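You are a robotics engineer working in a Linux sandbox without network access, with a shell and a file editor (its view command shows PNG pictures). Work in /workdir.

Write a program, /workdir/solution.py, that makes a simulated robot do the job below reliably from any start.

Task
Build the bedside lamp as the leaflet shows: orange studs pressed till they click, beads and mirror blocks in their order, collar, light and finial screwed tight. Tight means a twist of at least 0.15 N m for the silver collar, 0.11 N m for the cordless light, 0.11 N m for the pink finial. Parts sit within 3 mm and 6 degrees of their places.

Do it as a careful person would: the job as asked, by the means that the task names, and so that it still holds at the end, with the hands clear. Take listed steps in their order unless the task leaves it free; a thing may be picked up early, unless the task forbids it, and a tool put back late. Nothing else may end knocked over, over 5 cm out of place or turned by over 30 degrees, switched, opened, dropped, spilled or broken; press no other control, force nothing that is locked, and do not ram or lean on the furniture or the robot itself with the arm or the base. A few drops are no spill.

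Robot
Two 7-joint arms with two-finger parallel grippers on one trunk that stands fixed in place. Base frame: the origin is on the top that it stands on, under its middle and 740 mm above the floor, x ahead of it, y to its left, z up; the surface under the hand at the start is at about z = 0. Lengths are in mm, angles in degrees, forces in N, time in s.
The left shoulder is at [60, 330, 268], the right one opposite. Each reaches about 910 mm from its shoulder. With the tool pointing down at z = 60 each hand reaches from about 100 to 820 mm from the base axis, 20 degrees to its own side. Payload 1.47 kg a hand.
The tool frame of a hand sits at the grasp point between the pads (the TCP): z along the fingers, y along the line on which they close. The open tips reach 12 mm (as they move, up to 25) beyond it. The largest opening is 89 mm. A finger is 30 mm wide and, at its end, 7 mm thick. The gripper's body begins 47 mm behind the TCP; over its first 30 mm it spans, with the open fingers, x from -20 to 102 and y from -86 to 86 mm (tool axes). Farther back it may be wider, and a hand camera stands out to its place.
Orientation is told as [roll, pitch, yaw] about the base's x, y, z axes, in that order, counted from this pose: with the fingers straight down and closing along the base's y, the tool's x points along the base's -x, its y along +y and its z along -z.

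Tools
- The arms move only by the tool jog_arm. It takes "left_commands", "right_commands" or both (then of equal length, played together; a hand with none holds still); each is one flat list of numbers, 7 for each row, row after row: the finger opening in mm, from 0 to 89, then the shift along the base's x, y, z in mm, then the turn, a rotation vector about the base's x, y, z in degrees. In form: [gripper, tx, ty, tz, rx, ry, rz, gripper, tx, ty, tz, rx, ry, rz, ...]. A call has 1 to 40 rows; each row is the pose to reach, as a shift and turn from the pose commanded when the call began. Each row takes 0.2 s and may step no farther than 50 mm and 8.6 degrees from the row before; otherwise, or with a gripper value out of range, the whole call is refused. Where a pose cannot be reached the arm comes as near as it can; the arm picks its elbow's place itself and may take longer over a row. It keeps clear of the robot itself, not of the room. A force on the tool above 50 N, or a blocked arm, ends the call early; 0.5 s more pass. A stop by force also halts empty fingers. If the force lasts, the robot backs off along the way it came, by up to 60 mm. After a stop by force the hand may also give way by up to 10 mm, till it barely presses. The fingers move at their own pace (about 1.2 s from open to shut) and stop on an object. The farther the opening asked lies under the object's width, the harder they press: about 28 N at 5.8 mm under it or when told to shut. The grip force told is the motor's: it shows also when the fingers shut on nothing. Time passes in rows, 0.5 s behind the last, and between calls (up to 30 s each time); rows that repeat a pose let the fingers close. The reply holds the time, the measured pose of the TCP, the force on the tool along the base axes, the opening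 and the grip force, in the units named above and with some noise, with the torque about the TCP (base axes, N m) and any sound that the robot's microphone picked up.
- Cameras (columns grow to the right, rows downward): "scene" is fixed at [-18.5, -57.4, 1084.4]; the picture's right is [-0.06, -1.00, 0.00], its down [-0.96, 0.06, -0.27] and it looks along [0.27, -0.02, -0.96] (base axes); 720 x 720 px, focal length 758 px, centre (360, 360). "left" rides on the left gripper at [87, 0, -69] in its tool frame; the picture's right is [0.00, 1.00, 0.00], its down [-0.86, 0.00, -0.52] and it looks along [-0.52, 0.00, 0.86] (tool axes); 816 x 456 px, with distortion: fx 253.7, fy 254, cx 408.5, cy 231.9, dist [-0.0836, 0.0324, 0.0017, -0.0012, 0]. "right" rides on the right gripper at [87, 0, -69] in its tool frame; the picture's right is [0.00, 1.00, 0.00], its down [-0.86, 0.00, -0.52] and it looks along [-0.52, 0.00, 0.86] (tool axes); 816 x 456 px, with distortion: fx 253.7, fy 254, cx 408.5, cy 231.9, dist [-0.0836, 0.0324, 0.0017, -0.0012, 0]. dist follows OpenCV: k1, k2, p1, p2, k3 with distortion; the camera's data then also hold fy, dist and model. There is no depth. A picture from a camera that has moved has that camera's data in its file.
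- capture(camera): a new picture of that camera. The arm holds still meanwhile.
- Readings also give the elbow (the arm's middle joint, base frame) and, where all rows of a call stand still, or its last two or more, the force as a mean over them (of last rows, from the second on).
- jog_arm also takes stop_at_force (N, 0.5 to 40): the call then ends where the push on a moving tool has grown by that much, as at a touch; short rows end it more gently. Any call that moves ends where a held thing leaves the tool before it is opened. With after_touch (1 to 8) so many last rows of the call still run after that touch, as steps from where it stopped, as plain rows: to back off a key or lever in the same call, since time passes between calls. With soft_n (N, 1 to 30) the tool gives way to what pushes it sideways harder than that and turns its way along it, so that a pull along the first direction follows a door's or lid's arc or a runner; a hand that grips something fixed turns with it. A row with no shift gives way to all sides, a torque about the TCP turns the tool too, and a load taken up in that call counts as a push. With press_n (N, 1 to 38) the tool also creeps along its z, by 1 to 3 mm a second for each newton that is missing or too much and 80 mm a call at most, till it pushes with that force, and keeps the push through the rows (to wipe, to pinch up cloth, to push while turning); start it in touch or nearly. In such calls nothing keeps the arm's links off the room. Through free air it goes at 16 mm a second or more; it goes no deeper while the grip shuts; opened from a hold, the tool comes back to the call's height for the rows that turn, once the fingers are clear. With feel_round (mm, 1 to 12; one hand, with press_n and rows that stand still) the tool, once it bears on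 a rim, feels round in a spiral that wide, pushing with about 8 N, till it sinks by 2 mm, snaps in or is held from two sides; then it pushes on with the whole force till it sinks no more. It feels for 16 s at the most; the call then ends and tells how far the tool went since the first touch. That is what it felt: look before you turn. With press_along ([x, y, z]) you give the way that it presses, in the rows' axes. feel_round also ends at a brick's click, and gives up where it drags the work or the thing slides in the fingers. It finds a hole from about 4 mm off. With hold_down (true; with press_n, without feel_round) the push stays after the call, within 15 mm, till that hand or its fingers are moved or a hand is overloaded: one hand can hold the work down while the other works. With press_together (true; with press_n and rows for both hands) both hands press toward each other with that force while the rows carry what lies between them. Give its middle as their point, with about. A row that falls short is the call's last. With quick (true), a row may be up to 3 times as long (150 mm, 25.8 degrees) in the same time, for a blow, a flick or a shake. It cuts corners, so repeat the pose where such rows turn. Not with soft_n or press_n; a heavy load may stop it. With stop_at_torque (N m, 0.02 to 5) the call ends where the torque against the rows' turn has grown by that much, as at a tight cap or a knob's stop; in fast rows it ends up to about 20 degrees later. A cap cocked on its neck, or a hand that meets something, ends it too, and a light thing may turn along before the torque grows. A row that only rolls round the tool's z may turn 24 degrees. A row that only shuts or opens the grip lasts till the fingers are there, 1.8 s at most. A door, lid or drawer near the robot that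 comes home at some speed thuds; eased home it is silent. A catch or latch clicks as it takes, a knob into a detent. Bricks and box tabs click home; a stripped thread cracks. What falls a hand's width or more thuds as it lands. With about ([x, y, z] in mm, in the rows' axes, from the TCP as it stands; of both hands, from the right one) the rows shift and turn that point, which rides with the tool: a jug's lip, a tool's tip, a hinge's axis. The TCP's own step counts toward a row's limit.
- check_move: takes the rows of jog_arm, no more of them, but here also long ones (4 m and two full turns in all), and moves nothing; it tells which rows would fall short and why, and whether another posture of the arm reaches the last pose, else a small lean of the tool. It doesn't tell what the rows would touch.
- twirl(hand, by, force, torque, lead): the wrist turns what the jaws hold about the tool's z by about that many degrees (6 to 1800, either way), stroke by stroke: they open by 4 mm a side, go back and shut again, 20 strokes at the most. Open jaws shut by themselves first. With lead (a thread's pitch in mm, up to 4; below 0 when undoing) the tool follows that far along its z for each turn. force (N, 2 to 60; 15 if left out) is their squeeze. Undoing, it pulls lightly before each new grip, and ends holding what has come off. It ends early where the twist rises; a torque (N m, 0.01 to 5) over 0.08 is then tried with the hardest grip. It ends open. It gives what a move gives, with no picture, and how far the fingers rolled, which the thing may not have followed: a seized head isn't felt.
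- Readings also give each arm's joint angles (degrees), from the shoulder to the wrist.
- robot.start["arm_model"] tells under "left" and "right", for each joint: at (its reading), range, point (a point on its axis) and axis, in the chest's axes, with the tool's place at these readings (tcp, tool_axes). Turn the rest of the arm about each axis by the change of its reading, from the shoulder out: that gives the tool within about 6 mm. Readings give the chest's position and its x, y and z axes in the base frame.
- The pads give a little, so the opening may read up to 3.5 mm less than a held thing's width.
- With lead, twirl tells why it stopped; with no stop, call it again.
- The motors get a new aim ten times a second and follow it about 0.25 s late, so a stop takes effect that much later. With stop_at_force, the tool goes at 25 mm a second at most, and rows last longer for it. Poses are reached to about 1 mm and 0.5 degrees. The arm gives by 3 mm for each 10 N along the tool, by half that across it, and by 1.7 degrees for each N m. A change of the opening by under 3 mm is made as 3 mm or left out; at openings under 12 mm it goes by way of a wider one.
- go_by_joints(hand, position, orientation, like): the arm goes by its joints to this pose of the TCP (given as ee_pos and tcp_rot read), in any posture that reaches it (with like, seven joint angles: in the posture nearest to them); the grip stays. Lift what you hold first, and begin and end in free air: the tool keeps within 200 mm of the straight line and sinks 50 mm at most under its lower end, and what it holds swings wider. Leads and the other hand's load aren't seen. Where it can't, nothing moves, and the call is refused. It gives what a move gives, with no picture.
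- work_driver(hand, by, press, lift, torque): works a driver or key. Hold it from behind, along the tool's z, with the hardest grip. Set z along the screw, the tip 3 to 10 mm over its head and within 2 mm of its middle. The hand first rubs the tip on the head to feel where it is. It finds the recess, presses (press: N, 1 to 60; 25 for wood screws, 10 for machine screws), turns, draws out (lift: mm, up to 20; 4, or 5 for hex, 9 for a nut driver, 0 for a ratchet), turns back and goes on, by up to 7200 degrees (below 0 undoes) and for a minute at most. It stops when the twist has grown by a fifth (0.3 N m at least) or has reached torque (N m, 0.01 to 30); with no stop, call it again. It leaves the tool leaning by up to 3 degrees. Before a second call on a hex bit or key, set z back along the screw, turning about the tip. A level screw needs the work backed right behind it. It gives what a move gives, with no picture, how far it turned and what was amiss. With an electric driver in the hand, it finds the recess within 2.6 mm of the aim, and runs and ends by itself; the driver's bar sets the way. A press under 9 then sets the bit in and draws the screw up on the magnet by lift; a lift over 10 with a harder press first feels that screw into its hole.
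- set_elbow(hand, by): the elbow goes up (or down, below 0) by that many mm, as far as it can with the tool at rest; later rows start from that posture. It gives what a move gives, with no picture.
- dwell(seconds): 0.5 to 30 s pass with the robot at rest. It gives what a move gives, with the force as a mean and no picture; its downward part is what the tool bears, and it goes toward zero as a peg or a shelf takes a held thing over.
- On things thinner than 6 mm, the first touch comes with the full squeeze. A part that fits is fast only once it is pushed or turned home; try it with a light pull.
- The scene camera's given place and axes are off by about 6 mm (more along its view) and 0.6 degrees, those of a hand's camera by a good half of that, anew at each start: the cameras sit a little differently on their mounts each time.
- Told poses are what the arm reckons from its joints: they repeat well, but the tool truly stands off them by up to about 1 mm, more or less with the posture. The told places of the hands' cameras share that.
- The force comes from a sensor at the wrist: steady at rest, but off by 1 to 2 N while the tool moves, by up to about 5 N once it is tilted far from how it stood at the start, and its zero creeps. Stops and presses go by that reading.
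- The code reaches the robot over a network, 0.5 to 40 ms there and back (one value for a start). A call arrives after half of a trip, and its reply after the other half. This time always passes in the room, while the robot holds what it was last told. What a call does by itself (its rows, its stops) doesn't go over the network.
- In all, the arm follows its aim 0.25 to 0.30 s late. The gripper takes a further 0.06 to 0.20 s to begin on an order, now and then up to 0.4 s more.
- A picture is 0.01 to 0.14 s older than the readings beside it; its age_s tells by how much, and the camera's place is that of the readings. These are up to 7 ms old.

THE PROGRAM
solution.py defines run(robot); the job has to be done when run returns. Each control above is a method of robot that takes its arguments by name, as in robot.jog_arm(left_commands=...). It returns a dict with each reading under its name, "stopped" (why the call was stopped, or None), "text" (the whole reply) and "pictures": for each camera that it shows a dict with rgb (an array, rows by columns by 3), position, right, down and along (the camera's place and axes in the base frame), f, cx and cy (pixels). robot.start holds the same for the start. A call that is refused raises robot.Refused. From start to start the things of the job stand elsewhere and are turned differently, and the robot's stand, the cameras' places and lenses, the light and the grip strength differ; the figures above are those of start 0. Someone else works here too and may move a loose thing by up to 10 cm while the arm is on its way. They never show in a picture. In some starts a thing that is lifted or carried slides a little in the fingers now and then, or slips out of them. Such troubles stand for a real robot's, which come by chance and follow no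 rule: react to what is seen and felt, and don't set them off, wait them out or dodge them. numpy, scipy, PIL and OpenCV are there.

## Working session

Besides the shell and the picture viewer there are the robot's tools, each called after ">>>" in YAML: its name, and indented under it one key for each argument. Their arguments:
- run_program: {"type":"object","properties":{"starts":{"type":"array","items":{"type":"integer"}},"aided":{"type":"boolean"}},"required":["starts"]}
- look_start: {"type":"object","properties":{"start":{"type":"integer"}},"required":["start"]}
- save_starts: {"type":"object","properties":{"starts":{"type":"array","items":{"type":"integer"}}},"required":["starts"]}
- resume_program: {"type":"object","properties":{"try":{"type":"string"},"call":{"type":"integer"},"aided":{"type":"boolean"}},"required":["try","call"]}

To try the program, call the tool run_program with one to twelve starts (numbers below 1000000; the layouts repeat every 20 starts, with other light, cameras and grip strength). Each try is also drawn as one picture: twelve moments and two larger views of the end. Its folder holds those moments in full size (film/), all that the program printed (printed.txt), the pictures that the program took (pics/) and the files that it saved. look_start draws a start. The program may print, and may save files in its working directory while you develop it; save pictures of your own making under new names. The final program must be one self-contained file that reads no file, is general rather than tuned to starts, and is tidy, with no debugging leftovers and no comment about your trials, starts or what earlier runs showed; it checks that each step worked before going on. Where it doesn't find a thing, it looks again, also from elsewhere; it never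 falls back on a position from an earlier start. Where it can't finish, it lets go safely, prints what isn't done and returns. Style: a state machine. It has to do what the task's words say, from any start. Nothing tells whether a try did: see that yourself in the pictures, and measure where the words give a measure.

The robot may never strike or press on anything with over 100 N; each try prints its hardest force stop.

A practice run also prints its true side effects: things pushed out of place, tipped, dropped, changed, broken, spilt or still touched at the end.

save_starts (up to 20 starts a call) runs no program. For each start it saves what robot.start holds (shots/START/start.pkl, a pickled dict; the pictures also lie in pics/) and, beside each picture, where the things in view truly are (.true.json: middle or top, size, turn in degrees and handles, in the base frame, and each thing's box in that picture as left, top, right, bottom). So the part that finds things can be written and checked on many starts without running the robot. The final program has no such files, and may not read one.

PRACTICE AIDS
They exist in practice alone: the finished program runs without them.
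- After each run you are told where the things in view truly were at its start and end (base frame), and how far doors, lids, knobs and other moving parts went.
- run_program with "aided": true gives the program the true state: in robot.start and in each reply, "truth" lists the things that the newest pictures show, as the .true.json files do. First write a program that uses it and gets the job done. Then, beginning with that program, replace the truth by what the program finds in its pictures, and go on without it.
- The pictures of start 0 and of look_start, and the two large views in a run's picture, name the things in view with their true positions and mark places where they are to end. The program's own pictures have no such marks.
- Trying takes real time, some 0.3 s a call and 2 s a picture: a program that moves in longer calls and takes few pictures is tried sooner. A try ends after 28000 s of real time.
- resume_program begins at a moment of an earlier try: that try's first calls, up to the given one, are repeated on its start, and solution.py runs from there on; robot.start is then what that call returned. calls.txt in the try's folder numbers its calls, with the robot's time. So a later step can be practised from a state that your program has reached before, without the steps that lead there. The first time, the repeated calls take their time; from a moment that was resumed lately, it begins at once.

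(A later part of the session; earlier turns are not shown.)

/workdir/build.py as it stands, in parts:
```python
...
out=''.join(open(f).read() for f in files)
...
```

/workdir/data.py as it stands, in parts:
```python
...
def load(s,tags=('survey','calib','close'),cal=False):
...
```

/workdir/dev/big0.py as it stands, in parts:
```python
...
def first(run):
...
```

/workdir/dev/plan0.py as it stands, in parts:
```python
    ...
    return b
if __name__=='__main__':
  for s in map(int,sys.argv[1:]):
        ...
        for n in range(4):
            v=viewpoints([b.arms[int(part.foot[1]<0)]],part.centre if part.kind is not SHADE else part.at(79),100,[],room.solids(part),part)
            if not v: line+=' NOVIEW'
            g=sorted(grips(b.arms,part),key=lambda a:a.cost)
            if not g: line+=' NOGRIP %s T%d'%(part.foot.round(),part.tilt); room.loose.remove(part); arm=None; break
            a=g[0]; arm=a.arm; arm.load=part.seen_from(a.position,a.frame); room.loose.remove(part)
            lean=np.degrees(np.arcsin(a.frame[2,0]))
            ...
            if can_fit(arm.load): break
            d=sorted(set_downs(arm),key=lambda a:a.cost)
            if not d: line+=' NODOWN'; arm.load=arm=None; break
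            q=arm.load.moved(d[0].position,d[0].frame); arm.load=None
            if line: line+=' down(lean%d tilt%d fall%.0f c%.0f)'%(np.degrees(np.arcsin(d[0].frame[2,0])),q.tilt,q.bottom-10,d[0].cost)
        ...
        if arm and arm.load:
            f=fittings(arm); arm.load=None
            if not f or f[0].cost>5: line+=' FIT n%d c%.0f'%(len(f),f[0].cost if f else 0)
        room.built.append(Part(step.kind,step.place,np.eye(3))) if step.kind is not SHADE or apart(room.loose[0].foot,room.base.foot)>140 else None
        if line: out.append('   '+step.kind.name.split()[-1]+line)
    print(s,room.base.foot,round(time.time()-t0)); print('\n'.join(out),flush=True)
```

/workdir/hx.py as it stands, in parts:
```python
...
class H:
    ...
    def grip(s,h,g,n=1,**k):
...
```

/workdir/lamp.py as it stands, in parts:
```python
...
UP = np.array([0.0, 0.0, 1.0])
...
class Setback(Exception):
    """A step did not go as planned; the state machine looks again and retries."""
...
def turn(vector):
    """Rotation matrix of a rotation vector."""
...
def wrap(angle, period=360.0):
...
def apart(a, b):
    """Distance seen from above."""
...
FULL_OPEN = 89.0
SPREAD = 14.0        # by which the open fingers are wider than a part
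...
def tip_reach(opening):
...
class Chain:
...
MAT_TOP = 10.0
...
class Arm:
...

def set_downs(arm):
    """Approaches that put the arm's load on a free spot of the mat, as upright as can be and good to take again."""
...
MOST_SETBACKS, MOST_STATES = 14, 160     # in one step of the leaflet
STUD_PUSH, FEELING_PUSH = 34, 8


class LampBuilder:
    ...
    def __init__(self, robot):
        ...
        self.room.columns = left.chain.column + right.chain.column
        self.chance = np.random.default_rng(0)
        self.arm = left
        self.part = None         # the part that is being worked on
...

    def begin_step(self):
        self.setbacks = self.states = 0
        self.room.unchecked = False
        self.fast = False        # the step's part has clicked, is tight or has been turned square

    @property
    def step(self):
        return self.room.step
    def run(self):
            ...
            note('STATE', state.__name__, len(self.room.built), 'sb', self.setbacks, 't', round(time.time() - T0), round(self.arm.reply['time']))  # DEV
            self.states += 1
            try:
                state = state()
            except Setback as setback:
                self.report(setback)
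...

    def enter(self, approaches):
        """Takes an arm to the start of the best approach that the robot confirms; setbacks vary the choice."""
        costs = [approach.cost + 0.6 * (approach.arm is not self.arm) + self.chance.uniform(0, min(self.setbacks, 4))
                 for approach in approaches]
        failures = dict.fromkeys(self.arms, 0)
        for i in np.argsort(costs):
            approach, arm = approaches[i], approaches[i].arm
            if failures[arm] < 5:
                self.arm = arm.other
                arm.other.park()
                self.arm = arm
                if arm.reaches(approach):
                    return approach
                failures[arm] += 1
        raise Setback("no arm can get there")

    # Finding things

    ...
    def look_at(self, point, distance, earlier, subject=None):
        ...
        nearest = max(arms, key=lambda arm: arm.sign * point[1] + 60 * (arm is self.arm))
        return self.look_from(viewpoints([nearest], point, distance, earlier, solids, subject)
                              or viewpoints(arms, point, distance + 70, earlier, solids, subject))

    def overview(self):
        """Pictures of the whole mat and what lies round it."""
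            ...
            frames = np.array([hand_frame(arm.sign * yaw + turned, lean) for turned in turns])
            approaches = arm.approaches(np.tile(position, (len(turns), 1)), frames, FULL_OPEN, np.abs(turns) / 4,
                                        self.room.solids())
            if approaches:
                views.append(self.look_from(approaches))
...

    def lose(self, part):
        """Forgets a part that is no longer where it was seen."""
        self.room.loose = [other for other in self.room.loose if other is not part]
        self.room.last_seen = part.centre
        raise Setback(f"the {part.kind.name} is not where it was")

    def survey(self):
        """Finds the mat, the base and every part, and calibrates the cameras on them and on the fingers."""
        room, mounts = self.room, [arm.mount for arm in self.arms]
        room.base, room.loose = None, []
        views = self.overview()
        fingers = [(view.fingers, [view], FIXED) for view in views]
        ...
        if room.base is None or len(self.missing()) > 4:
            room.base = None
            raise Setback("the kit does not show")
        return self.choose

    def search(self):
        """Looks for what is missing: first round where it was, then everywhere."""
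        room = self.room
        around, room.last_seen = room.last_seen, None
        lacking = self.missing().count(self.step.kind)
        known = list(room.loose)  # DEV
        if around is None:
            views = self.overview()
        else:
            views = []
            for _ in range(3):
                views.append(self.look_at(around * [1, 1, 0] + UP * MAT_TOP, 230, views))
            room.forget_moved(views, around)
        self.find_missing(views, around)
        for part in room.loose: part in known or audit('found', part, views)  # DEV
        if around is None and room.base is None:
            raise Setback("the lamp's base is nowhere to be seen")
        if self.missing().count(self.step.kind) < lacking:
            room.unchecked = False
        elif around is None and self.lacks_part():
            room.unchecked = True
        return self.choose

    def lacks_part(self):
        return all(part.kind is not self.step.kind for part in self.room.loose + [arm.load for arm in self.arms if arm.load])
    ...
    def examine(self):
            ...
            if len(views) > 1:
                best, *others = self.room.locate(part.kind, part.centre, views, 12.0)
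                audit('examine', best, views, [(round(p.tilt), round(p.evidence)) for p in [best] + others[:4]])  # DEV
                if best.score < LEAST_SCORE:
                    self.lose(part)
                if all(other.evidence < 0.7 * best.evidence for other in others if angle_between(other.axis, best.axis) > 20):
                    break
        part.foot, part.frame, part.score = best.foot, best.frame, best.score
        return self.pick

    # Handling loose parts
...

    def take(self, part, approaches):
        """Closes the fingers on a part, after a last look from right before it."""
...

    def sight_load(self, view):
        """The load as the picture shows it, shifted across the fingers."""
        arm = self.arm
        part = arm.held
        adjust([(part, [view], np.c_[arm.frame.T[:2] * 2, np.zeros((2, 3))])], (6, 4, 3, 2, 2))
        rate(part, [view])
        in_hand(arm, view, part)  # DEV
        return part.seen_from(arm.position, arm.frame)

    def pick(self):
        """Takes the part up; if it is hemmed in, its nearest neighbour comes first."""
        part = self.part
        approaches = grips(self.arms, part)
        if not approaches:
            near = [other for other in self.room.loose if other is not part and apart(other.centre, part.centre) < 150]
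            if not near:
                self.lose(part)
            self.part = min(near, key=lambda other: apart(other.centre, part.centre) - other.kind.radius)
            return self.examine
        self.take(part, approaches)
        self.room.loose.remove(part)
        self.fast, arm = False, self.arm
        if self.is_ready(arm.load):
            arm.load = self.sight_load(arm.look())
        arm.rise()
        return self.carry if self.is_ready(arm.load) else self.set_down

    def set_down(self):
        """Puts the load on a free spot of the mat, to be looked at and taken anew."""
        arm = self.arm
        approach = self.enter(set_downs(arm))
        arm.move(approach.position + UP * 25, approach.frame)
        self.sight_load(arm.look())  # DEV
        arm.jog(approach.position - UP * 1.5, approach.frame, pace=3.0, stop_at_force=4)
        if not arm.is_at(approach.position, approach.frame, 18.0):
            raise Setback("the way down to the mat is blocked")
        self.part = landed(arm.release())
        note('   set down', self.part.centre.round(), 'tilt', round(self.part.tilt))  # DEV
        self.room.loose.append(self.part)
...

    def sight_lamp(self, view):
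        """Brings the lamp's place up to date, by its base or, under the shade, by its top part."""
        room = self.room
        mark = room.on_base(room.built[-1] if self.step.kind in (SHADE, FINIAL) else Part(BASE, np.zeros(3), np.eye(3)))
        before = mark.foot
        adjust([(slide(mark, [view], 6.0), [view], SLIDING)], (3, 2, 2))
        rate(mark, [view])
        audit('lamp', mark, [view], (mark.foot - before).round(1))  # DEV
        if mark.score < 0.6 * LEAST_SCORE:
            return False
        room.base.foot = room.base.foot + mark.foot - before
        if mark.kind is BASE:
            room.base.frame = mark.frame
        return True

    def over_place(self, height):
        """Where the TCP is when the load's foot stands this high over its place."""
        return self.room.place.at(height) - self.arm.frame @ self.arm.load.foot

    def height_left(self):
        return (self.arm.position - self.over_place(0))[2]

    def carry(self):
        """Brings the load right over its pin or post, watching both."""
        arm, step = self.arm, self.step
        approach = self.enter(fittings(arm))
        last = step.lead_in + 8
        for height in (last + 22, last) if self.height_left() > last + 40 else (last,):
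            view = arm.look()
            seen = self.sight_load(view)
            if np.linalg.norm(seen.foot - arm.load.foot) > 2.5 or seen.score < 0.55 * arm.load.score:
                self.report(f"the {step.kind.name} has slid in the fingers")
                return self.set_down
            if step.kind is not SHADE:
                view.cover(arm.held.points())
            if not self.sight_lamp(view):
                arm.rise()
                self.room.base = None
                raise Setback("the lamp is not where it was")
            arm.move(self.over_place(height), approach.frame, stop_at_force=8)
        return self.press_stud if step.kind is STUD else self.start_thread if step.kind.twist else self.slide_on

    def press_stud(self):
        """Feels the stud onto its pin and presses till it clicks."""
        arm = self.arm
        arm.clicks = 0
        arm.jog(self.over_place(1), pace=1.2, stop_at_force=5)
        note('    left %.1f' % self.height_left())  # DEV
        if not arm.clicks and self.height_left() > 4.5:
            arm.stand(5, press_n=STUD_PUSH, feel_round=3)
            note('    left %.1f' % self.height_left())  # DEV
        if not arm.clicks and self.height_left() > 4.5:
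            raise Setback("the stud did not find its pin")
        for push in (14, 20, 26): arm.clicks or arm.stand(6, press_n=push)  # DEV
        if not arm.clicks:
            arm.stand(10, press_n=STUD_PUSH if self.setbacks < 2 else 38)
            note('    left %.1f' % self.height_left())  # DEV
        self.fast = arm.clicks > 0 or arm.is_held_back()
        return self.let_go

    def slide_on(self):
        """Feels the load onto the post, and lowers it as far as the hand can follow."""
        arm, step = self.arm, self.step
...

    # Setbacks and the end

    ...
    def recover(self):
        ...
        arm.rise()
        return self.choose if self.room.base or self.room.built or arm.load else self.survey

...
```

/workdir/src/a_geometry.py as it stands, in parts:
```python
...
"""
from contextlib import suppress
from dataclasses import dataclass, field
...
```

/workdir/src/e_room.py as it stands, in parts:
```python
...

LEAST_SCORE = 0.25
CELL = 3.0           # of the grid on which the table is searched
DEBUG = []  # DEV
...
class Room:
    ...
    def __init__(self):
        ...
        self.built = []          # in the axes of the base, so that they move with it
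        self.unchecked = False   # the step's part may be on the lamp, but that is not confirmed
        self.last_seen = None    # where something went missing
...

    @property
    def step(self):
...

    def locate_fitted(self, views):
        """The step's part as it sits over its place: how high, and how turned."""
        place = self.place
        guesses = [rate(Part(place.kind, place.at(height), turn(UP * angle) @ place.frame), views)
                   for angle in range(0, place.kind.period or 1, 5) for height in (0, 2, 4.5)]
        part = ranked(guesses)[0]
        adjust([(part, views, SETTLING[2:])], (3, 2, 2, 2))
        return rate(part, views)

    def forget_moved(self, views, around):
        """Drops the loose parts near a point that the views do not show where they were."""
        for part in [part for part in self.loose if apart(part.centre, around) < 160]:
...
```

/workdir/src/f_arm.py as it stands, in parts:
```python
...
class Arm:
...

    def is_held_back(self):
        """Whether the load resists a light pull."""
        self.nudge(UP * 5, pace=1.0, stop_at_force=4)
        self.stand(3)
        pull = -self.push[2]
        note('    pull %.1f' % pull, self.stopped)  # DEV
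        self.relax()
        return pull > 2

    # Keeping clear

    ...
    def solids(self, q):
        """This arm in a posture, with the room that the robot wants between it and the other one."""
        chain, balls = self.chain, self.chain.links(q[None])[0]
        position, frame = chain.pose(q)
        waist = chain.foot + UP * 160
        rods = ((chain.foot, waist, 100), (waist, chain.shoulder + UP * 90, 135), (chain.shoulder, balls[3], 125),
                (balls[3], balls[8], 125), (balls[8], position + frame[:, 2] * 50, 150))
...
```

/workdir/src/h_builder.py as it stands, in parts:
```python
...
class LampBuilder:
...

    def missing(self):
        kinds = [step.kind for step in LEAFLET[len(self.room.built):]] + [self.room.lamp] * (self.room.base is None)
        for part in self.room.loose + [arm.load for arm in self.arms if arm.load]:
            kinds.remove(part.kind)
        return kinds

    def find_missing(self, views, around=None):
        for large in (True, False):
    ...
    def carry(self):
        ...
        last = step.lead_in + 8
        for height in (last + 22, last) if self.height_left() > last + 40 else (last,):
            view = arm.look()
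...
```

```bash
cd /workdir; sed -i 's/chain, balls = self.chain, self.chain.links(q\[None\])\[0\]/model, balls = self.chain, self.chain.links(q[None])[0]/; s/position, frame = chain.pose(q)/position, frame = model.pose(q)/; s/waist = chain.foot/waist = model.foot/; s/rods = ((chain.foot, waist, 100), (waist, chain.shoulder + UP \* 90, 135), (chain.shoulder,/rods = ((model.foot, waist, 100), (waist, model.shoulder + UP * 90, 135), (model.shoulder,/' src/f_arm.py
cat > dev/scores.py <<'EOF'
import sys,re,glob,collections,numpy as np
S=collections.defaultdict(list)
for f in sorted(glob.glob('/workdir/runs/%s*/trace.txt'%sys.argv[1])):
    for l in open(f):
        m=re.match(r'\s+(examine|hover|check|lamp|found) #(\d+) ([a-z ]+?) \[.*?score ([\d.]+)',l)
        if not m: continue
        e=re.search(r'err \[([^\]]*)\]',l); e=np.array(e.group(1).split(),float) if e else None
        ok=e is None or np.hypot(*e[:2])<6
        S[m.group(1),m.group(3),ok].append(float(m.group(4)))
for k in sorted(S):
    v=np.sort(S[k]); print(*k,len(v),'median %.2f'%np.median(v),(v[:5] if k[2] else v[::-1][:6]))
EOF
python3 dev/scores.py 016
```

```text
check black bead True 13 median 0.46 [0.26 0.29 0.32 0.33 0.33]
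check blue bead True 32 median 0.03 [0.   0.   0.01 0.01 0.01]
check cordless light True 12 median 0.16 [0.12 0.12 0.13 0.15 0.16]
check mirror block False 8 median 0.17 [0.21 0.2  0.2  0.17 0.17 0.17]
check mirror block True 29 median 0.40 [0.24 0.25 0.28 0.29 0.3 ]
check orange stud False 2 median 0.00 [0. 0.]
check orange stud True 132 median 0.42 [0.1  0.13 0.14 0.16 0.16]
check pink bead False 30 median 0.11 [0.37 0.27 0.16 0.16 0.15 0.15]
check pink bead True 9 median 0.41 [0.27 0.28 0.32 0.33 0.41]
check silver collar True 1 median 0.37 [0.37]
examine black bead True 24 median 0.68 [0.58 0.59 0.59 0.6  0.61]
examine blue bead True 20 median 0.77 [0.5  0.66 0.66 0.68 0.69]
examine cordless light False 4 median 0.24 [0.24 0.24 0.24 0.23]
examine cordless light True 4 median 0.48 [0.48 0.48 0.49 0.56]
examine mirror block False 20 median 0.27 [0.34 0.3  0.3  0.29 0.28 0.28]
examine mirror block True 17 median 0.58 [0.45 0.46 0.52 0.55 0.55]
examine orange stud True 165 median 0.65 [0.4  0.41 0.44 0.46 0.46]
examine pink bead True 41 median 0.66 [0.46 0.49 0.51 0.51 0.52]
examine pink finial True 1 median 0.64 [0.64]
examine silver collar True 1 median 0.43 [0.43]
found cordless light False 4 median 0.27 [0.28 0.28 0.26 0.26]
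found lamp shade True 1 median 0.62 [0.62]
found mirror block False 13 median 0.29 [0.33 0.33 0.32 0.31 0.3  0.29]
found orange stud True 7 median 0.62 [0.39 0.49 0.58 0.62 0.63]
hover black bead True 9 median 0.61 [0.49 0.56 0.59 0.6  0.61]
hover blue bead True 5 median 0.67 [0.65 0.66 0.67 0.7  0.72]
hover cordless light True 4 median 0.47 [0.41 0.43 0.51 0.51]
hover mirror block True 31 median 0.55 [0.27 0.3  0.34 0.39 0.42]
hover orange stud False 1 median 0.00 [0.]
hover orange stud True 115 median 0.62 [0.03 0.04 0.07 0.1  0.3 ]
hover pink bead True 8 median 0.68 [0.52 0.64 0.65 0.67 0.68]
hover pink finial True 1 median 0.65 [0.65]
hover silver collar True 1 median 0.35 [0.35]
lamp lamp base False 6 median 0.42 [0.45 0.44 0.43 0.42 0.38 0.31]
lamp lamp base True 275 median 0.45 [0.25 0.27 0.29 0.29 0.3 ]
```

```bash
cd /workdir; python3 - <<'EOF'
p='src/h_builder.py'; s=open(p).read()
def swap(start,end,new):
    global s
    a=s.index(start); b=s.index(end,a); s=s[:a]+new+s[b:]
s=s.replace("STUD_PUSH, FEELING_PUSH = 34, 8\n","FEELING_PUSH, STUD_PUSH, HARDEST_PUSH = 8, 30, 40\n")
s=s.replace("        self.chance = np.random.default_rng(0)\n","")
swap("    def begin_step","    @property",'''    def begin_step(self):
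        self.setbacks = self.states = 0
        self.room.unchecked, self.room.phantoms = False, []
        self.home = False        # sound or touch have told that the step's part is home
        self.searched = False    # it did not show in its place and has been looked for round the lamp

''')
s=s.replace("            self.states += 1\n","""            self.states += 1
            for arm in self.arms:
                arm.variety = min(self.setbacks, 4)
""")
swap("    def enter(","    # Finding things",'''    def enter(self, approaches):
        """Takes an arm to the start of the first approach that the robot confirms."""
        refused = []
        for approach in approaches:
            if not any(map(approach.is_like, refused)):
                self.arm = approach.arm.other
                self.arm.park()
                self.arm = approach.arm
                if self.arm.reaches(approach):
                    return approach
                refused.append(approach)
                if len(refused) > 8:
                    break
        raise Setback("no arm can get there")

''')
swap("        return self.look_from(viewpoints(","    def overview",'''        return self.look_from(chain(viewpoints([nearest], point, distance, earlier, solids, subject),
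                                    viewpoints(arms, point, distance + 70, earlier, solids, subject)))

''')
swap("            approaches = arm.approaches(np.tile","            if approaches:",'''            approaches = list(cheapest([arm], np.tile(position, (len(turns), 1)), frames, np.abs(turns) / 4,
                                       [(FULL_OPEN, 0, 0)], self.room.solids()))
''')
swap("    def lose(self","    def survey",'''    def lose(self, part):
        """Forgets a part that is not where it seemed to be."""
        self.room.loose.remove(part)
        self.room.phantoms.append(part)
        self.room.last_seen = part.centre
        raise Setback(f"the {part.kind.name} is not where it was")

''')
swap("    def search(self)","    def lacks_part",'''    def search(self):
        """Looks for what is missing: first round where it was, then everywhere."""
        room, kind, known = self.room, self.step.kind, list(self.room.loose)
        around, room.last_seen = room.last_seen, None
        if around is None:
            views = self.overview()
        else:
            views = []
            for _ in range(3):
                views.append(self.look_at(around * [1, 1, 0] + UP * MAT_TOP, 230, views))
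            room.forget_moved(views, around)
        self.find_missing(views, around)
        for part in room.loose: part in known or audit('found', part, views)  # DEV
        strays = [part for part in room.loose if part.kind is kind and part not in known]
        if room.unchecked and strays and kind not in self.missing():
            self.part = strays[0]
            return self.examine
        if around is None and (room.base is None or self.lacks_part()):
            room.phantoms, room.unchecked = [], room.unchecked or room.base is not None
            raise Setback(f"the {kind.name if room.base else 'lamp'} is nowhere to be seen")
        return self.choose

''')
s=s.replace("self.room.locate(part.kind, part.centre, views, 12.0)","self.room.locate(part.kind, part.centre, views)")
s=s.replace('''                if best.score < LEAST_SCORE:
                    self.lose(part)
''','''                if best.score < max(SURE_SCORE - 0.015 * self.setbacks, LEAST_SCORE):
                    self.lose(part)
''')
s=s.replace('''best.foot, best.frame, best.score
''','''best.foot, best.frame, best.score
        self.room.unchecked = False
''')
swap("    def take(self","    def sight_load",'''    def hover(self, approaches):
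        """Brings the opened fingers to right before a part."""
        approach = self.enter(approaches)
        self.arm.opening = approach.opening
        self.arm.move(approach.position + approach.way_out * 45, approach.frame)
        return approach

    def close_on(self, part, position, frame):
        """Goes the last stretch, shuts the fingers and tells whether they hold the part."""
        arm, opening = self.arm, self.arm.opening
        arm.move(position, frame, stop_at_force=10)
        arm.set_opening(0)
        if abs(arm.width - part.kind.width) > 4.5:
            arm.set_opening(opening)
            return False
        arm.load = part.seen_from(arm.position, arm.frame)
        arm.load.foot[1] -= arm.load.at(part.kind.grip)[1]
        return True

''')
swap("    def pick(self","    def set_down",'''    def pick(self):
        """Takes the part up after a last look; if it is hemmed in, its nearest neighbour comes first."""
        room, part = self.room, self.part
        approaches = grips(self.arms, part)
        best = next(approaches, None)
        if best is None:
            near = [other for other in room.loose if other is not part and apart(other.centre, part.centre) < 150]
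            if not near:
                self.lose(part)
            self.part = min(near, key=lambda other: apart(other.centre, part.centre) - other.kind.radius)
            return self.examine
        approach = self.hover(chain([best], approaches))
        note('   grip', part.seen_from(approach.position, approach.frame).at(part.kind.grip).round(1), (part.axis @ approach.frame).round(2), 'opening', approach.opening, 'cost', round(approach.cost, 1))  # DEV
        arm, view, before = self.arm, self.arm.look(), part.foot
        adjust([(slide(part, [view], 4.0), [view], SLIDING[:2])], (3, 2, 2))
        audit('hover', rate(part, [view]), [view], (part.foot - before).round(1))  # DEV
        if rate(part, [view]).score < LEAST_SCORE * 0.8:
            self.lose(part)
        room.last_seen = part.centre
        if not self.close_on(part, approach.position + part.foot - before, approach.frame):
            raise Setback(f"the fingers did not close on the {part.kind.name}")
        room.loose.remove(part)
        room.last_seen, self.home, self.searched = None, False, False
        if self.is_ready(arm.load):
            arm.load = self.sight_load(arm.look())
        arm.rise()
        return self.carry if self.is_ready(arm.load) else self.set_down

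''')
swap("    def sight_lamp","    def over_place",'''    def sight_lamp(self, view):
        """Brings the lamp's place up to date, by its base or, under the shade, by its top part."""
        room, whole = self.room, self.step.kind not in (SHADE, FINIAL)
        mark = room.on_base(Part(room.lamp, np.zeros(3), np.eye(3)) if whole else room.built[-1])
        before = mark.foot
        adjust([(slide(mark, [view], 6.0), [view], SLIDING)], (3, 2, 2))
        audit('lamp', rate(mark, [view]), [view], (mark.foot - before).round(1))  # DEV
        if rate(mark, [view]).score < LEAST_SCORE:
            return False
        room.base.foot = room.base.foot + mark.foot - before
        if whole:
            room.base.frame = mark.frame
        return True

    def lose_lamp(self):
        self.arm.rise()
        self.room.base, self.room.last_seen = None, self.room.base.foot
        raise Setback("the lamp is not where it was")

''')
swap("    def carry(self","    # Setbacks and the end",'''    def carry(self):
        """Brings the load right over its pin or post, watching both."""
        arm, step = self.arm, self.step
        approach = self.enter(fittings(arm))
        last, sighted = step.lead_in + 8, False
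        for height in (last + 22, last):
            view = arm.look()
            seen = self.sight_load(view)
            if (np.linalg.norm(seen.foot - arm.load.foot) > 2.5 + self.setbacks / 4
                    or seen.score < 0.45 * arm.load.score and self.setbacks < 2):
                self.report(f"the {step.kind.name} has slid in the fingers")
                return self.set_down
            if step.kind is not SHADE:
                view.cover(arm.held.points())
            sighted |= self.sight_lamp(view)
            if not sighted:
                self.lose_lamp()
            arm.move(self.over_place(height), approach.frame, stop_at_force=8)
            if self.height_left() < last + 4:
                break
        return self.set_stud if step.kind is STUD else self.start_thread if step.kind.twist else self.slide_on

    def set_stud(self):
        """Feels the stud onto its pin and presses as hard as the grip allows."""
        arm = self.arm
        self.room.clicks = 0
        arm.feel_down(STUD_PUSH, 3)
        note('    left %.1f off %.1f' % (self.height_left(), apart(arm.position, self.over_place(0))))  # DEV
        if not self.room.clicks and (self.height_left() > 4.5 or apart(arm.position, self.over_place(0)) > 5):
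            raise Setback("the stud did not find its pin")
        return self.let_go

    def press_stud(self):
        """Presses on a stud that has not clicked, with the shut fingers."""
        touch = self.room.place.at(STUD.height + tip_reach(0.0))
        approach = self.enter(upright_poses(self.arms, touch + UP * 2, range(0, 360, 15), 0.0))
        arm = self.arm
        arm.set_opening(0)
        arm.move(touch + UP * 14, approach.frame)
        arm.jog(touch - UP * 4, pace=1.5, stop_at_force=4)
        note('    touch %.1f' % (arm.position - touch)[2])  # DEV
        if not arm.stopped:
            self.room.unchecked = False
            raise Setback("the stud is not on its pin")
        arm.press_for_click(HARDEST_PUSH)
        arm.rise(30)
        arm.set_opening(STUD.width + SPREAD)
        if not self.room.clicks:
            self.report("the stud did not click")
        return self.check

    def slide_on(self):
        """Feels the load onto the post, and lowers it as far as the hand can follow."""
        arm, step = self.arm, self.step
        lowest = max(MAT_TOP + POST_TOP - POST_IN_HAND - self.over_place(0)[2], 0)
        for _ in range(3):
            arm.jog(self.over_place(lowest), pace=1.5, stop_at_force=4)
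            if self.height_left() > lowest + 4:
                arm.feel_down(FEELING_PUSH, 4)
            note('    left %.1f lowest %.1f' % (self.height_left(), lowest))  # DEV
            if self.height_left() < lowest + 4:
                break
            if self.height_left() > step.lead_in - 8:
                raise Setback(f"the {step.kind.name} did not slide on")
        self.home = self.height_left() < 4 or not step.kind.square
        return self.let_go

    def start_thread(self):
        """Sets the load on its thread; on the rim of that it stands some 4 mm higher."""
        arm = self.arm
        arm.jog(self.over_place(0), pace=1.2, stop_at_force=5)
        note('    left %.1f' % self.height_left())  # DEV
        if self.height_left() > 5.5:
            before = self.height_left()
            arm.feel_down(FEELING_PUSH, 3)
            note('    left %.1f' % self.height_left())  # DEV
            if self.height_left() > max(before - 2, 5.5):
                raise Setback(f"the {self.step.kind.name} did not find its thread")
        return self.screw

    def screw(self):
        """Turns the part till the twist has risen to what holds it tight."""
        arm, kind, lowest = self.arm, self.step.kind, self.over_place(0)[2]
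        arm.relax()
        self.room.unchecked, arm.load, arm.opening = True, None, kind.width + SPREAD
        for _ in range(4):
            arm.call("twirl", hand=arm.side, by=720, force=25, torque=kind.twist,
                     lead=kind.pitch * (arm.position[2] > lowest))
            note('    rolled', arm.reply.get('fingers rolled'), arm.reply.get('strokes'))  # DEV
            self.home = "torque asked" in (arm.stopped or "")
            if self.home:
                break
        else:
            self.report(f"the {kind.name} does not get tight")
        arm.set_opening(kind.width + SPREAD)
        return self.check

    def let_go(self):
        self.room.unchecked = True
        self.arm.release()
        return self.check

    def check(self):
        """Looks, from up to three sides, whether the step's part sits in its place."""
        room, kind, arm = self.room, self.step.kind, self.arm
        views, sighted, part = [], False, None
        while len(views) < 3 and not part:
            if views or apart(arm.position, room.place.foot) > 30:
                views.append(self.look_at(room.place.at(kind.height * 0.8), 90, views, room.place))
            else:
                arm.rise(50 if kind is STUD else np.inf)
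                views.append(arm.look())
            sighted = sighted or self.sight_lamp(views[-1])
            part = room.locate_fitted(views)
        if not (part or sighted):
            self.lose_lamp()
        if not (part or self.searched):
            self.searched, room.last_seen = True, room.place.foot
            self.report(f"the {kind.name} does not show in its place")
            return self.search
        if not (room.clicks if kind is STUD else self.home):
            return self.press_stud if kind is STUD and self.setbacks % 3 < 2 else self.take_hold
        room.built.append(Part(kind, self.step.place, room.base.frame.T @ (part or room.place).frame))
        self.begin_step()
        return self.choose

    def take_hold(self):
        """Grips the part where it sits: that turns a block square, and a stud or a thread can be tried."""
        room, place, kind = self.room, self.room.place, self.step.kind
        approach = self.hover(grip for grip in grips(self.arms, place) if not (kind is STUD or kind.twist)
                              or can_fit(place.seen_from(grip.position, grip.frame)))
        if not self.close_on(place, approach.position, approach.frame):
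            room.unchecked = False
            raise Setback(f"the {kind.name} is not on the lamp")
        if kind.twist:
            return self.screw
        if kind is STUD and not self.arm.is_held_back():
            return self.set_stud
        self.home, room.clicks = True, 1
        return self.let_go

''')
s=s.replace('''        arm = self.arm
        if arm.load and self.sits_on_lamp():
            return self.let_go
        arm.stand()
''','''        room, arm = self.room, self.arm
        if arm.load and self.sits_on_lamp():
            return self.let_go
        if room.base and room.last_seen is not None and apart(room.last_seen, room.place.foot) < 12:
            room.unchecked = True
        arm.stand()
''').replace("return self.choose if self.room.base or self.room.built or arm.load else self.survey","return self.choose if room.base or room.loose or room.built or arm.load else self.survey")
s=s.replace('''            room.base = None
            raise Setback("the kit does not show")''','''            room.base, room.loose = None, []
            raise Setback("the kit does not show")''').replace('''        room.base, room.loose = None, []
        views = self.overview()''','''        views = self.overview()''')
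open(p,'w').write(s)

p='src/e_room.py'; s=open(p).read()
s=s.replace("LEAST_SCORE = 0.25\n","LEAST_SCORE, SURE_SCORE = 0.25, 0.36\n")
swap("    def locate_fitted","    def forget_moved",'''    def locate_fitted(self, views):
        """The step's part if it shows in its place, else None."""
        place = self.place
        guesses = [rate(Part(place.kind, place.at(height), turn(UP * angle) @ place.frame), views)
                   for angle in range(0, place.kind.period or 1, 5) for height in (0, 2, 4.5)]
        part = ranked(guesses)[0]
        adjust([(part, views, SETTLING[2:])], (3, 2, 2, 2))
        audit('check', rate(part, views), views, 'high %.1f askew %.1f' % (part.foot[2] - place.foot[2], wrap(part.yaw - place.yaw, 90)))  # DEV
        return part if rate(part, views).score > LEAST_SCORE and abs(part.foot[2] - place.foot[2]) < 4 else None

''')
open(p,'w').write(s)
EOF
python3 build.py lib; python3 lint.py lamp.py | head -20
```

```text
1814 lines
unused local oval body_points
unused local shoulder links
unused local elbow links
unused local wrist links
unused local flange links
unused local side genexpr
unused local side genexpr
unused local middle dot_edges
unused local radius dot_edges
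unused local weight dot_edges
unused local inner spoke_edges
unused local outer spoke_edges
unused local height spoke_edges
unused local width spoke_edges
undefined self top
undefined part top
unused local without solids
unused local solids best_views
unused local span locate
unused local angles locate
```

```bash
cd /workdir; grep -h "lamp #.*\(light\|shade\)\|in hand.*\(shade\|finial\)\|check #.*shade" runs/015_start7/trace.txt | cut -c1-200; python3 - <<'EOF'
p='/workdir/src/h_builder.py'; s=open(p).read()
def rep(a,b):
    global s
    assert a in s,a
    s=s.replace(a,b)
rep('''        self.room.unchecked, self.room.phantoms = False, []
''','''        self.room.begin_step()
''')
rep('''        for height in (last + 22, last):''','''        for height in (last + 22, last) if self.height_left() > last + 40 else (last,):''')
rep('''            if self.height_left() < last + 4:
                break
''','')
rep('''        if kind is STUD and not self.arm.is_held_back():
            return self.set_stud
        self.home, room.clicks = True, 1
        return self.let_go
''','''        if kind is STUD:
            room.clicks = 1      # if it holds and does not pop, it has clicked unheard
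            return self.let_go if self.arm.is_held_back() and room.clicks else self.set_stud
        self.home = True
        return self.let_go
''')
rep("        arm.rise(30)\n","        arm.rise(8)\n")
a=s.index("    def missing(self"); b=s.index("    def find_missing")
s=s[:a]+'''    def missing(self):
        room = self.room
        needed = Counter([step.kind for step in LEAFLET[len(room.built):]] + [room.lamp] * (room.base is None))
        needed.subtract(part.kind for part in room.loose + [arm.load for arm in self.arms if arm.load])
        return list(needed.elements())

'''+s[b:]
open(p,'w').write(s)
p='/workdir/src/a_geometry.py'; s=open(p).read()
rep("from contextlib import suppress","from collections import Counter\nfrom contextlib import suppress")
open(p,'w').write(s)
p='/workdir/src/e_room.py'; s=open(p).read()
a=s.index("        self.unchecked = False"); b=s.index("    @property")
s=s[:a]+'''        self.begin_step()

    def begin_step(self):
        self.unchecked = False   # the step's part may be on the lamp, but that is not confirmed
        self.clicks = 0          # heard of the step's stud, less the pops with which it came off again
        self.last_seen = None    # where something went missing
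        self.phantoms = []       # what seemed a part from afar and was none from close by

'''+s[b:]
open(p,'w').write(s)
p='/workdir/src/f_arm.py'; s=open(p).read()
a=s.index("    def is_held_back"); b=s.index("    # Keeping clear")
s=s[:a]+'''    def is_held_back(self):
        """Whether the load resists a light pull."""
        self.nudge(UP * 4, pace=0.8, stop_at_force=4)
        held = bool(self.stopped) or self.push[2] < -3
        note('    pull', held)  # DEV
        self.relax()
        return held

'''+s[b:]
open(p,'w').write(s)
EOF
python3 - <<'EOF'
p='/workdir/dev/plan0.py'; s=open(p).read()
s=s.replace("v=viewpoints([b.arms[int(part.foot[1]<0)]],part.centre if part.kind is not SHADE else part.at(79),100,[],room.solids(part),part)","v=next(viewpoints([b.arms[int(part.foot[1]<0)]],part.centre if part.kind is not SHADE else part.at(79),100,[],room.solids(part),part),None)")
s=s.replace("g=sorted(grips(b.arms,part),key=lambda a:a.cost)","g=list(islice(grips(b.arms,part),6))")
s=s.replace("d=sorted(set_downs(arm),key=lambda a:a.cost)","d=list(islice(set_downs(arm),1))")
s=s.replace("f=fittings(arm); arm.load=None","f=list(fittings(arm)); way(arm,f,'fit',out); arm.load=None")
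s=s.replace("a=g[0]; arm=a.arm;","way(g[0].arm,g,'grip',out); a=g[0]; arm=a.arm;")
s=s.replace("            q=arm.load.moved(d[0]","            way(arm,d,'down',out); q=arm.load.moved(d[0]")
s=s.replace("if __name__==",'''def way(arm,found,tag,out):
    if not found: return
    arm.other.joints=arm.other.home; arm.width=50
    n=[]
    def go(q): arm.joints=q; n.append(1)
    arm.go_by_joints=go; arm.rise=lambda:None
    if not hasattr(arm,'started'): arm.joints=arm.home; arm.started=1
    try: arm.travel(found[0].entry)
    except Setback: out.append('   NOWAY %s %s %s'%(tag,arm.joints.round(),found[0].entry.round())); arm.joints=found[0].entry
    STAGES.append(len(n))
STAGES=[]
if __name__==''')
s=s.replace("print(s,room.base.foot,round(time.time()-t0));","print(s,room.base.foot,round(time.time()-t0),np.bincount(STAGES));")
open(p,'w').write(s)
EOF
python3 build.py lib; export OMP_NUM_THREADS=1 OPENBLAS_NUM_THREADS=1; (python3 dev/plan0.py 0 1 2 3 4 5 6 7 8 9 > /tmp/a.txt 2>&1 &  python3 dev/plan0.py 10 11 12 13 14 15 16 17 18 19 > /tmp/b.txt 2>&1; wait); cat /tmp/a.txt /tmp/b.txt | cut -c1-250
```

```text
    in hand #106 lamp shade score 0.51 -> 0.60 seen off [-0.5 -0.6  0.5] axis x -0.2 true off [ 0.  -0.6  0.1] tilt 0
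    in hand #107 lamp shade score 0.51 -> 0.59 seen off [-0.4 -0.6  0.3] axis x -0.3 true off [ 0.4 -0.5 -0.4] tilt 0
    check #108 lamp shade [375.8  80.  166.2] tilt 0 yaw 31 score 0.28 [ 0.   0.  -1.8] err [-1.2  1.  -2.8] true tilt 0 yaw -84.0 [169.0, 251.0]
    in hand #113 pink finial score 0.25 -> 0.61 seen off [ 4.3  0.4 -4.2] axis x 3.5 true off [ 1.8 -0.5  0.4] tilt 0
    in hand #117 pink finial score 0.23 -> 0.51 seen off [ 0.5  1.  -1.3] axis x 1.1 true off [ 1.3  0.2 -0.4] tilt 0
1816 lines
Still running in the background as job /tmp/bash_jobs.1000/8e92ef482595 (pid 6023).
```

```bash
cat /tmp/a.txt /tmp/b.txt | cut -c1-250; top -bn1 | head -12
```

```text
0 [392. -53.  10.] 115 [ 0 36  2]
   bead [[ 186 -154] T27 l lean5 x0 op14 c15 n6] down(lean-14 tilt7 fall0 c5)
   light [[ 499 -191] T90 r lean-19 x-0 op14 c10 n6] down(lean70 tilt0 fall0 c9)
1 [366.  56.  10.] 86 [ 0 69  5]
   bead [[160 227] T0 l lean-29 x9 op14 c17 n6] down(lean-25 tilt4 fall-0 c6)
   light [[435 -14] T90 l lean-29 x-0 op14 c12 n6] down(lean59 tilt0 fall0 c7)
2 [395. -30.  10.] 75 [  0 102   7]
   bead [[188 260] T34 l lean-29 x9 op14 c20 n6] down(lean-40 tilt23 fall0 c9)
   light [[ 389 -163] T90 r lean-14 x0 op14 c10 n6] down(lean75 tilt0 fall0 c11)
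   finial FIT n0 c0
3 [393.  17.  10.] 125 [  0 141   9]
   stud [[ 161 -256] T0 r lean-29 x9 op14 c16 n6] down(lean-29 tilt0 fall0 c5)
   stud [[ 163 -108] T90 l lean0 x5 op7 c26 n6] down(lean65 tilt24 fall12 c19)
   light [[ 463 -149] T90 r lean-25 x9 op14 c14 n6] down(lean65 tilt0 fall0 c7)
   finial FIT n0 c0
4 [317. -78.  10.] 79 [  0 170  14]
   light [[ 402 -196] T90 l lean0 x-5 op14 c23 n6] down(lean0 tilt90 fall0 c28) [[415  72] T90 r lean-19 x0 op14 c9 n6] down(lean70 tilt0 fall0 c10)
Traceback (most recent call last):
  File "/workdir/dev/plan0.py", line 35, in <module>
    part=[p for p in room.loose if p.kind is step.kind][0]; line=''
         ~~~~~~~~~~~~~~~~~~~~~~~~~~~~~~~~~~~~~~~~~~~~~~^^^
IndexError: list index out of range
10 [269.  36.  10.] 179 [ 0 34 12]
   stud [[ 230 -260] T0 l lean40 x-9 op14 c17 n6] down(lean34 tilt4 fall0 c7)
   stud [[ 128 -166] T0 l lean-29 x9 op14 c16 n6] down(lean-30 tilt0 fall-0 c6)
   stud [[ 115 -129] T179 l lean-14 x-0 op14 c33 n6] down(lean59 tilt105 fall8 c45) [[403 207] T89 r lean0 x-9 op14 c15 n6] down(lean65 tilt24 fall-0 c14)
   bead [[ 56 152] T0 r lean-10 x0 op14 c16 n6] down(lean-10 tilt0 fall0 c7)
   bead [[  2 209] T0 l lean-29 x9 op14 c17 n6] down(lean-25 tilt4 fall0 c7)
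   bead [[86 29] T0 r lean-29 x9 op14 c18 n6] down(lean-24 tilt4 fall0 c6)
   light [[ 373 -189] T90 l lean-19 x0 op14 c10 n6] down(lean70 tilt0 fall0 c9)
11 [314.  32.  10.] 107 [ 0 71 14]
   stud [[ 173 -225] T0 r lean-20 x9 op14 c15 n6] down(lean-20 tilt0 fall0 c7)
   bead [[249 349] T0 l lean-19 x9 op14 c15 n6] down(lean-14 tilt5 fall0 c7)
   bead [[183 189] T24 r lean-14 x5 op14 c13 n6] down(lean-24 tilt14 fall1 c8)
   bead [[ 86 192] T0 l lean-29 x9 op14 c17 n6] down(lean-25 tilt4 fall0 c4)
   light [[ 457 -116] T90 r lean-19 x-0 op14 c10 n6] down(lean70 tilt0 fall0 c8)
   finial FIT n0 c0
12 [440. 137.  10.] 94 [  0 105  18]
   stud [[152  65] T90 r lean0 x-0 op14 c25 n6] down(lean0 tilt90 fall-0 c35) [[241  35] T89 l lean0 x-9 op14 c15 n6] down(lean65 tilt24 fall0 c16)
   bead [[229 281] T0 l lean-19 x9 op14 c15 n6] down(lean-14 tilt5 fall-0 c6)
   light [[ 372 -284] T89 r lean-19 x0 op14 c9 n6] down(lean70 tilt0 fall0 c8)
13 [315.  91.  10.] 127 [  0 146  21]
   bead [[193 395] T0 l lean-30 x9 op14 c17 n6] down(lean-25 tilt4 fall-0 c6)
   block NOGRIP [483. 253.  10.] T0
   block [[465 152] T0 r lean10 x-9 op14 c17 n6] down(lean10 tilt0 fall-1 c6)
   bead [[205 273] T0 l lean-19 x9 op14 c17 n6] down(lean-14 tilt5 fall0 c6)
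   block [[464  -6] T0 l lean19 x-5 op14 c17 n6] down(lean14 tilt5 fall0 c6)
   light [[433 -93] T90 r lean-5 x0 op14 c29 n6] down(lean-5 tilt90 fall0 c27) [[405 -69] T90 l lean-19 x-0 op14 c9 n6] down(lean70 tilt0 fall0 c9)
14 [423.  99.  10.] 62 [  0 178  23]
   light [[483  -3] T89 l lean-9 x5 op14 c23 n6] down(lean79 tilt0 fall8 c14)
top - 06:43:00 up  8:21,  0 users,  load average: 1.73, 1.70, 1.16
Tasks: 84 total, 2 running, 82 sleep, 0 d-sleep, 0 stopped, 0 zombie
%Cpu(s): 51.2 us,  0.0 sy,  0.0 ni, 48.8 id,  0.0 wa,  0.0 hi,  0.0 si,  0.0 st 
MiB Mem :   3984.7 total,   3291.3 free,    449.2 used,    476.6 buff/cache     
MiB Swap:      0.0 total,      0.0 free,      0.0 used.   3535.5 avail Mem 

  PID USER      PR  NI    VIRT    RES    SHR S  %CPU  %MEM     TIME+ COMMAND
 6032 agent     20   0  444984 140204  45920 R  99.0   3.4   9:20.69 python3.13
    1 root      10 -10   66532  14032   9888 S   0.0   0.3   1:54.47 process_a+
    2 root      20   0       0      0      0 S   0.0   0.0   0:00.00 kthreadd
    3 root      20   0       0      0      0 S   0.0   0.0   0:00.00 pool_work+
    4 root       0 -20       0      0      0 I   0.0   0.0   0:00.00 kworker/R+
```

```bash
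cd /workdir; sed -i "s/        part=\[p for p in room.loose if p.kind is step.kind\]\[0\]; line=''/        part=next((p for p in room.loose if p.kind is step.kind),None); line=''\n        if not part: room.built.append(step.part); continue/; s/ if step.kind is not SHADE or apart(room.loose\[0\].foot,room.base.foot)>140 else None/; room.loose=[p for p in room.loose if step.kind is not SHADE or apart(p.foot,room.base.foot)>140]/" dev/plan0.py; export OMP_NUM_THREADS=1 OPENBLAS_NUM_THREADS=1; timeout 560 python3 dev/plan0.py 5 6 7 8 9 > /tmp/a.txt 2>&1; cat /tmp/a.txt | cut -c1-250; sed -n '/^15 /,$p' /tmp/b.txt | cut -c1-250
```

```text
5 [323.  43.  10.] 80 [ 0 32  2]
   bead [[254 369] T0 l lean-10 x0 op14 c15 n6] down(lean-10 tilt0 fall0 c7)
   light [[ 351 -380] T90 l lean-14 x5 op14 c20 n6] down(lean75 tilt0 fall0 c11)
6 [ 265. -105.   10.] 152 [ 0 71  5]
   stud [[ 229 -383] T0 r lean19 x-9 op14 c16 n6] down(lean14 tilt5 fall0 c7)
   stud [[ 250 -343] T0 r lean10 x-5 op14 c17 n6] down(lean9 tilt0 fall0 c7)
   stud [[ 149 -267] T0 r lean-30 x9 op14 c17 n6] down(lean-29 tilt0 fall0 c7)
   bead [[  95 -174] T0 r lean-19 x9 op14 c16 n6] down(lean-14 tilt5 fall-0 c5)
   bead [[ 87 -14] T0 l lean-29 x9 op14 c18 n6] down(lean-25 tilt4 fall0 c5)
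   light [[ 283 -268] T89 r lean-20 x0 op14 c11 n6] down(lean70 tilt0 fall0 c9)
7 [378.  78.  10.] 105 [  0 109   7]
   bead [[219 272] T0 l lean-19 x9 op14 c16 n6] down(lean-14 tilt5 fall0 c5)
   bead [[206 341] T0 l lean-29 x9 op14 c17 n6] down(lean-25 tilt4 fall0 c5)
   light [[486 -36] T90 l lean-14 x-0 op14 c17 n6] down(lean75 tilt0 fall0 c10)
8 [409. -20.  10.] 66 [  0 141   9]
   stud [[ 173 -311] T0 r lean-29 x9 op14 c17 n6] down(lean-29 tilt0 fall0 c6)
   light [[ 408 -258] T90 l lean-19 x-0 op14 c10 n6] down(lean70 tilt0 fall0 c8)
9 [310. -77.  10.] 86 [  0 177  11]
   stud [[ 171 -297] T0 r lean-29 x9 op14 c17 n6] down(lean-29 tilt0 fall0 c6)
   light [[ 430 -210] T90 r lean-19 x9 op14 c12 n6] down(lean70 tilt0 fall0 c9)
15 [ 428. -118.   10.] 62 [  0 209  25]
   bead [[186 -19] T29 l lean25 x-5 op14 c8 n6]
   light [[ 489 -238] T90 r lean-19 x0 op14 c10 n6] down(lean70 tilt0 fall0 c8)
   finial FIT n0 c0
16 [398. 130.  10.] 103 [  0 245  27]
   stud [[ 250 -320] T0 l lean10 x0 op14 c16 n6] down(lean10 tilt0 fall0 c5)
   bead [[182 268] T24 l lean-25 x9 op14 c17 n6] down(lean-35 tilt14 fall0 c7)
   light [[ 377 -118] T90 l lean-5 x-9 op14 c20 n6] down(lean84 tilt0 fall5 c14)
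17 [438.  51.  10.] 98 [  0 282  30]
   bead [[240 354] T0 l lean-19 x9 op14 c15 n6] down(lean-14 tilt5 fall0 c5)
   bead [[181 212] T30 l lean-19 x9 op14 c18 n6] down(lean-35 tilt15 fall0 c6)
   light [[ 315 -158] T90 r lean-19 x0 op14 c9 n6] down(lean70 tilt0 fall0 c8)
18 [354. -92.  10.] 113 [  0 316  34]
   collar [[ 134 -444] T146 r lean-29 x9 op14 c35 n6] down(lean25 tilt91 fall-0 c32) [[442  88] T90 l lean-10 x-9 op14 c11 n6] down(lean59 tilt19 fall0 c9)
   light [[ 368 -239] T90 r lean-20 x-0 op14 c9 n6] down(lean70 tilt0 fall0 c9)
19 [357.  93.  10.] 74 [  0 351  35]
   bead [[212 334] T0 l lean-19 x9 op14 c17 n6] down(lean-14 tilt5 fall0 c6)
   light [[ 293 -256] T90 l lean-9 x0 op14 c22 n6] down(lean-10 tilt90 fall0 c28) [[ 290 -131] T89 r lean-19 x0 op14 c9 n6] down(lean70 tilt0 fall0 c8)
```

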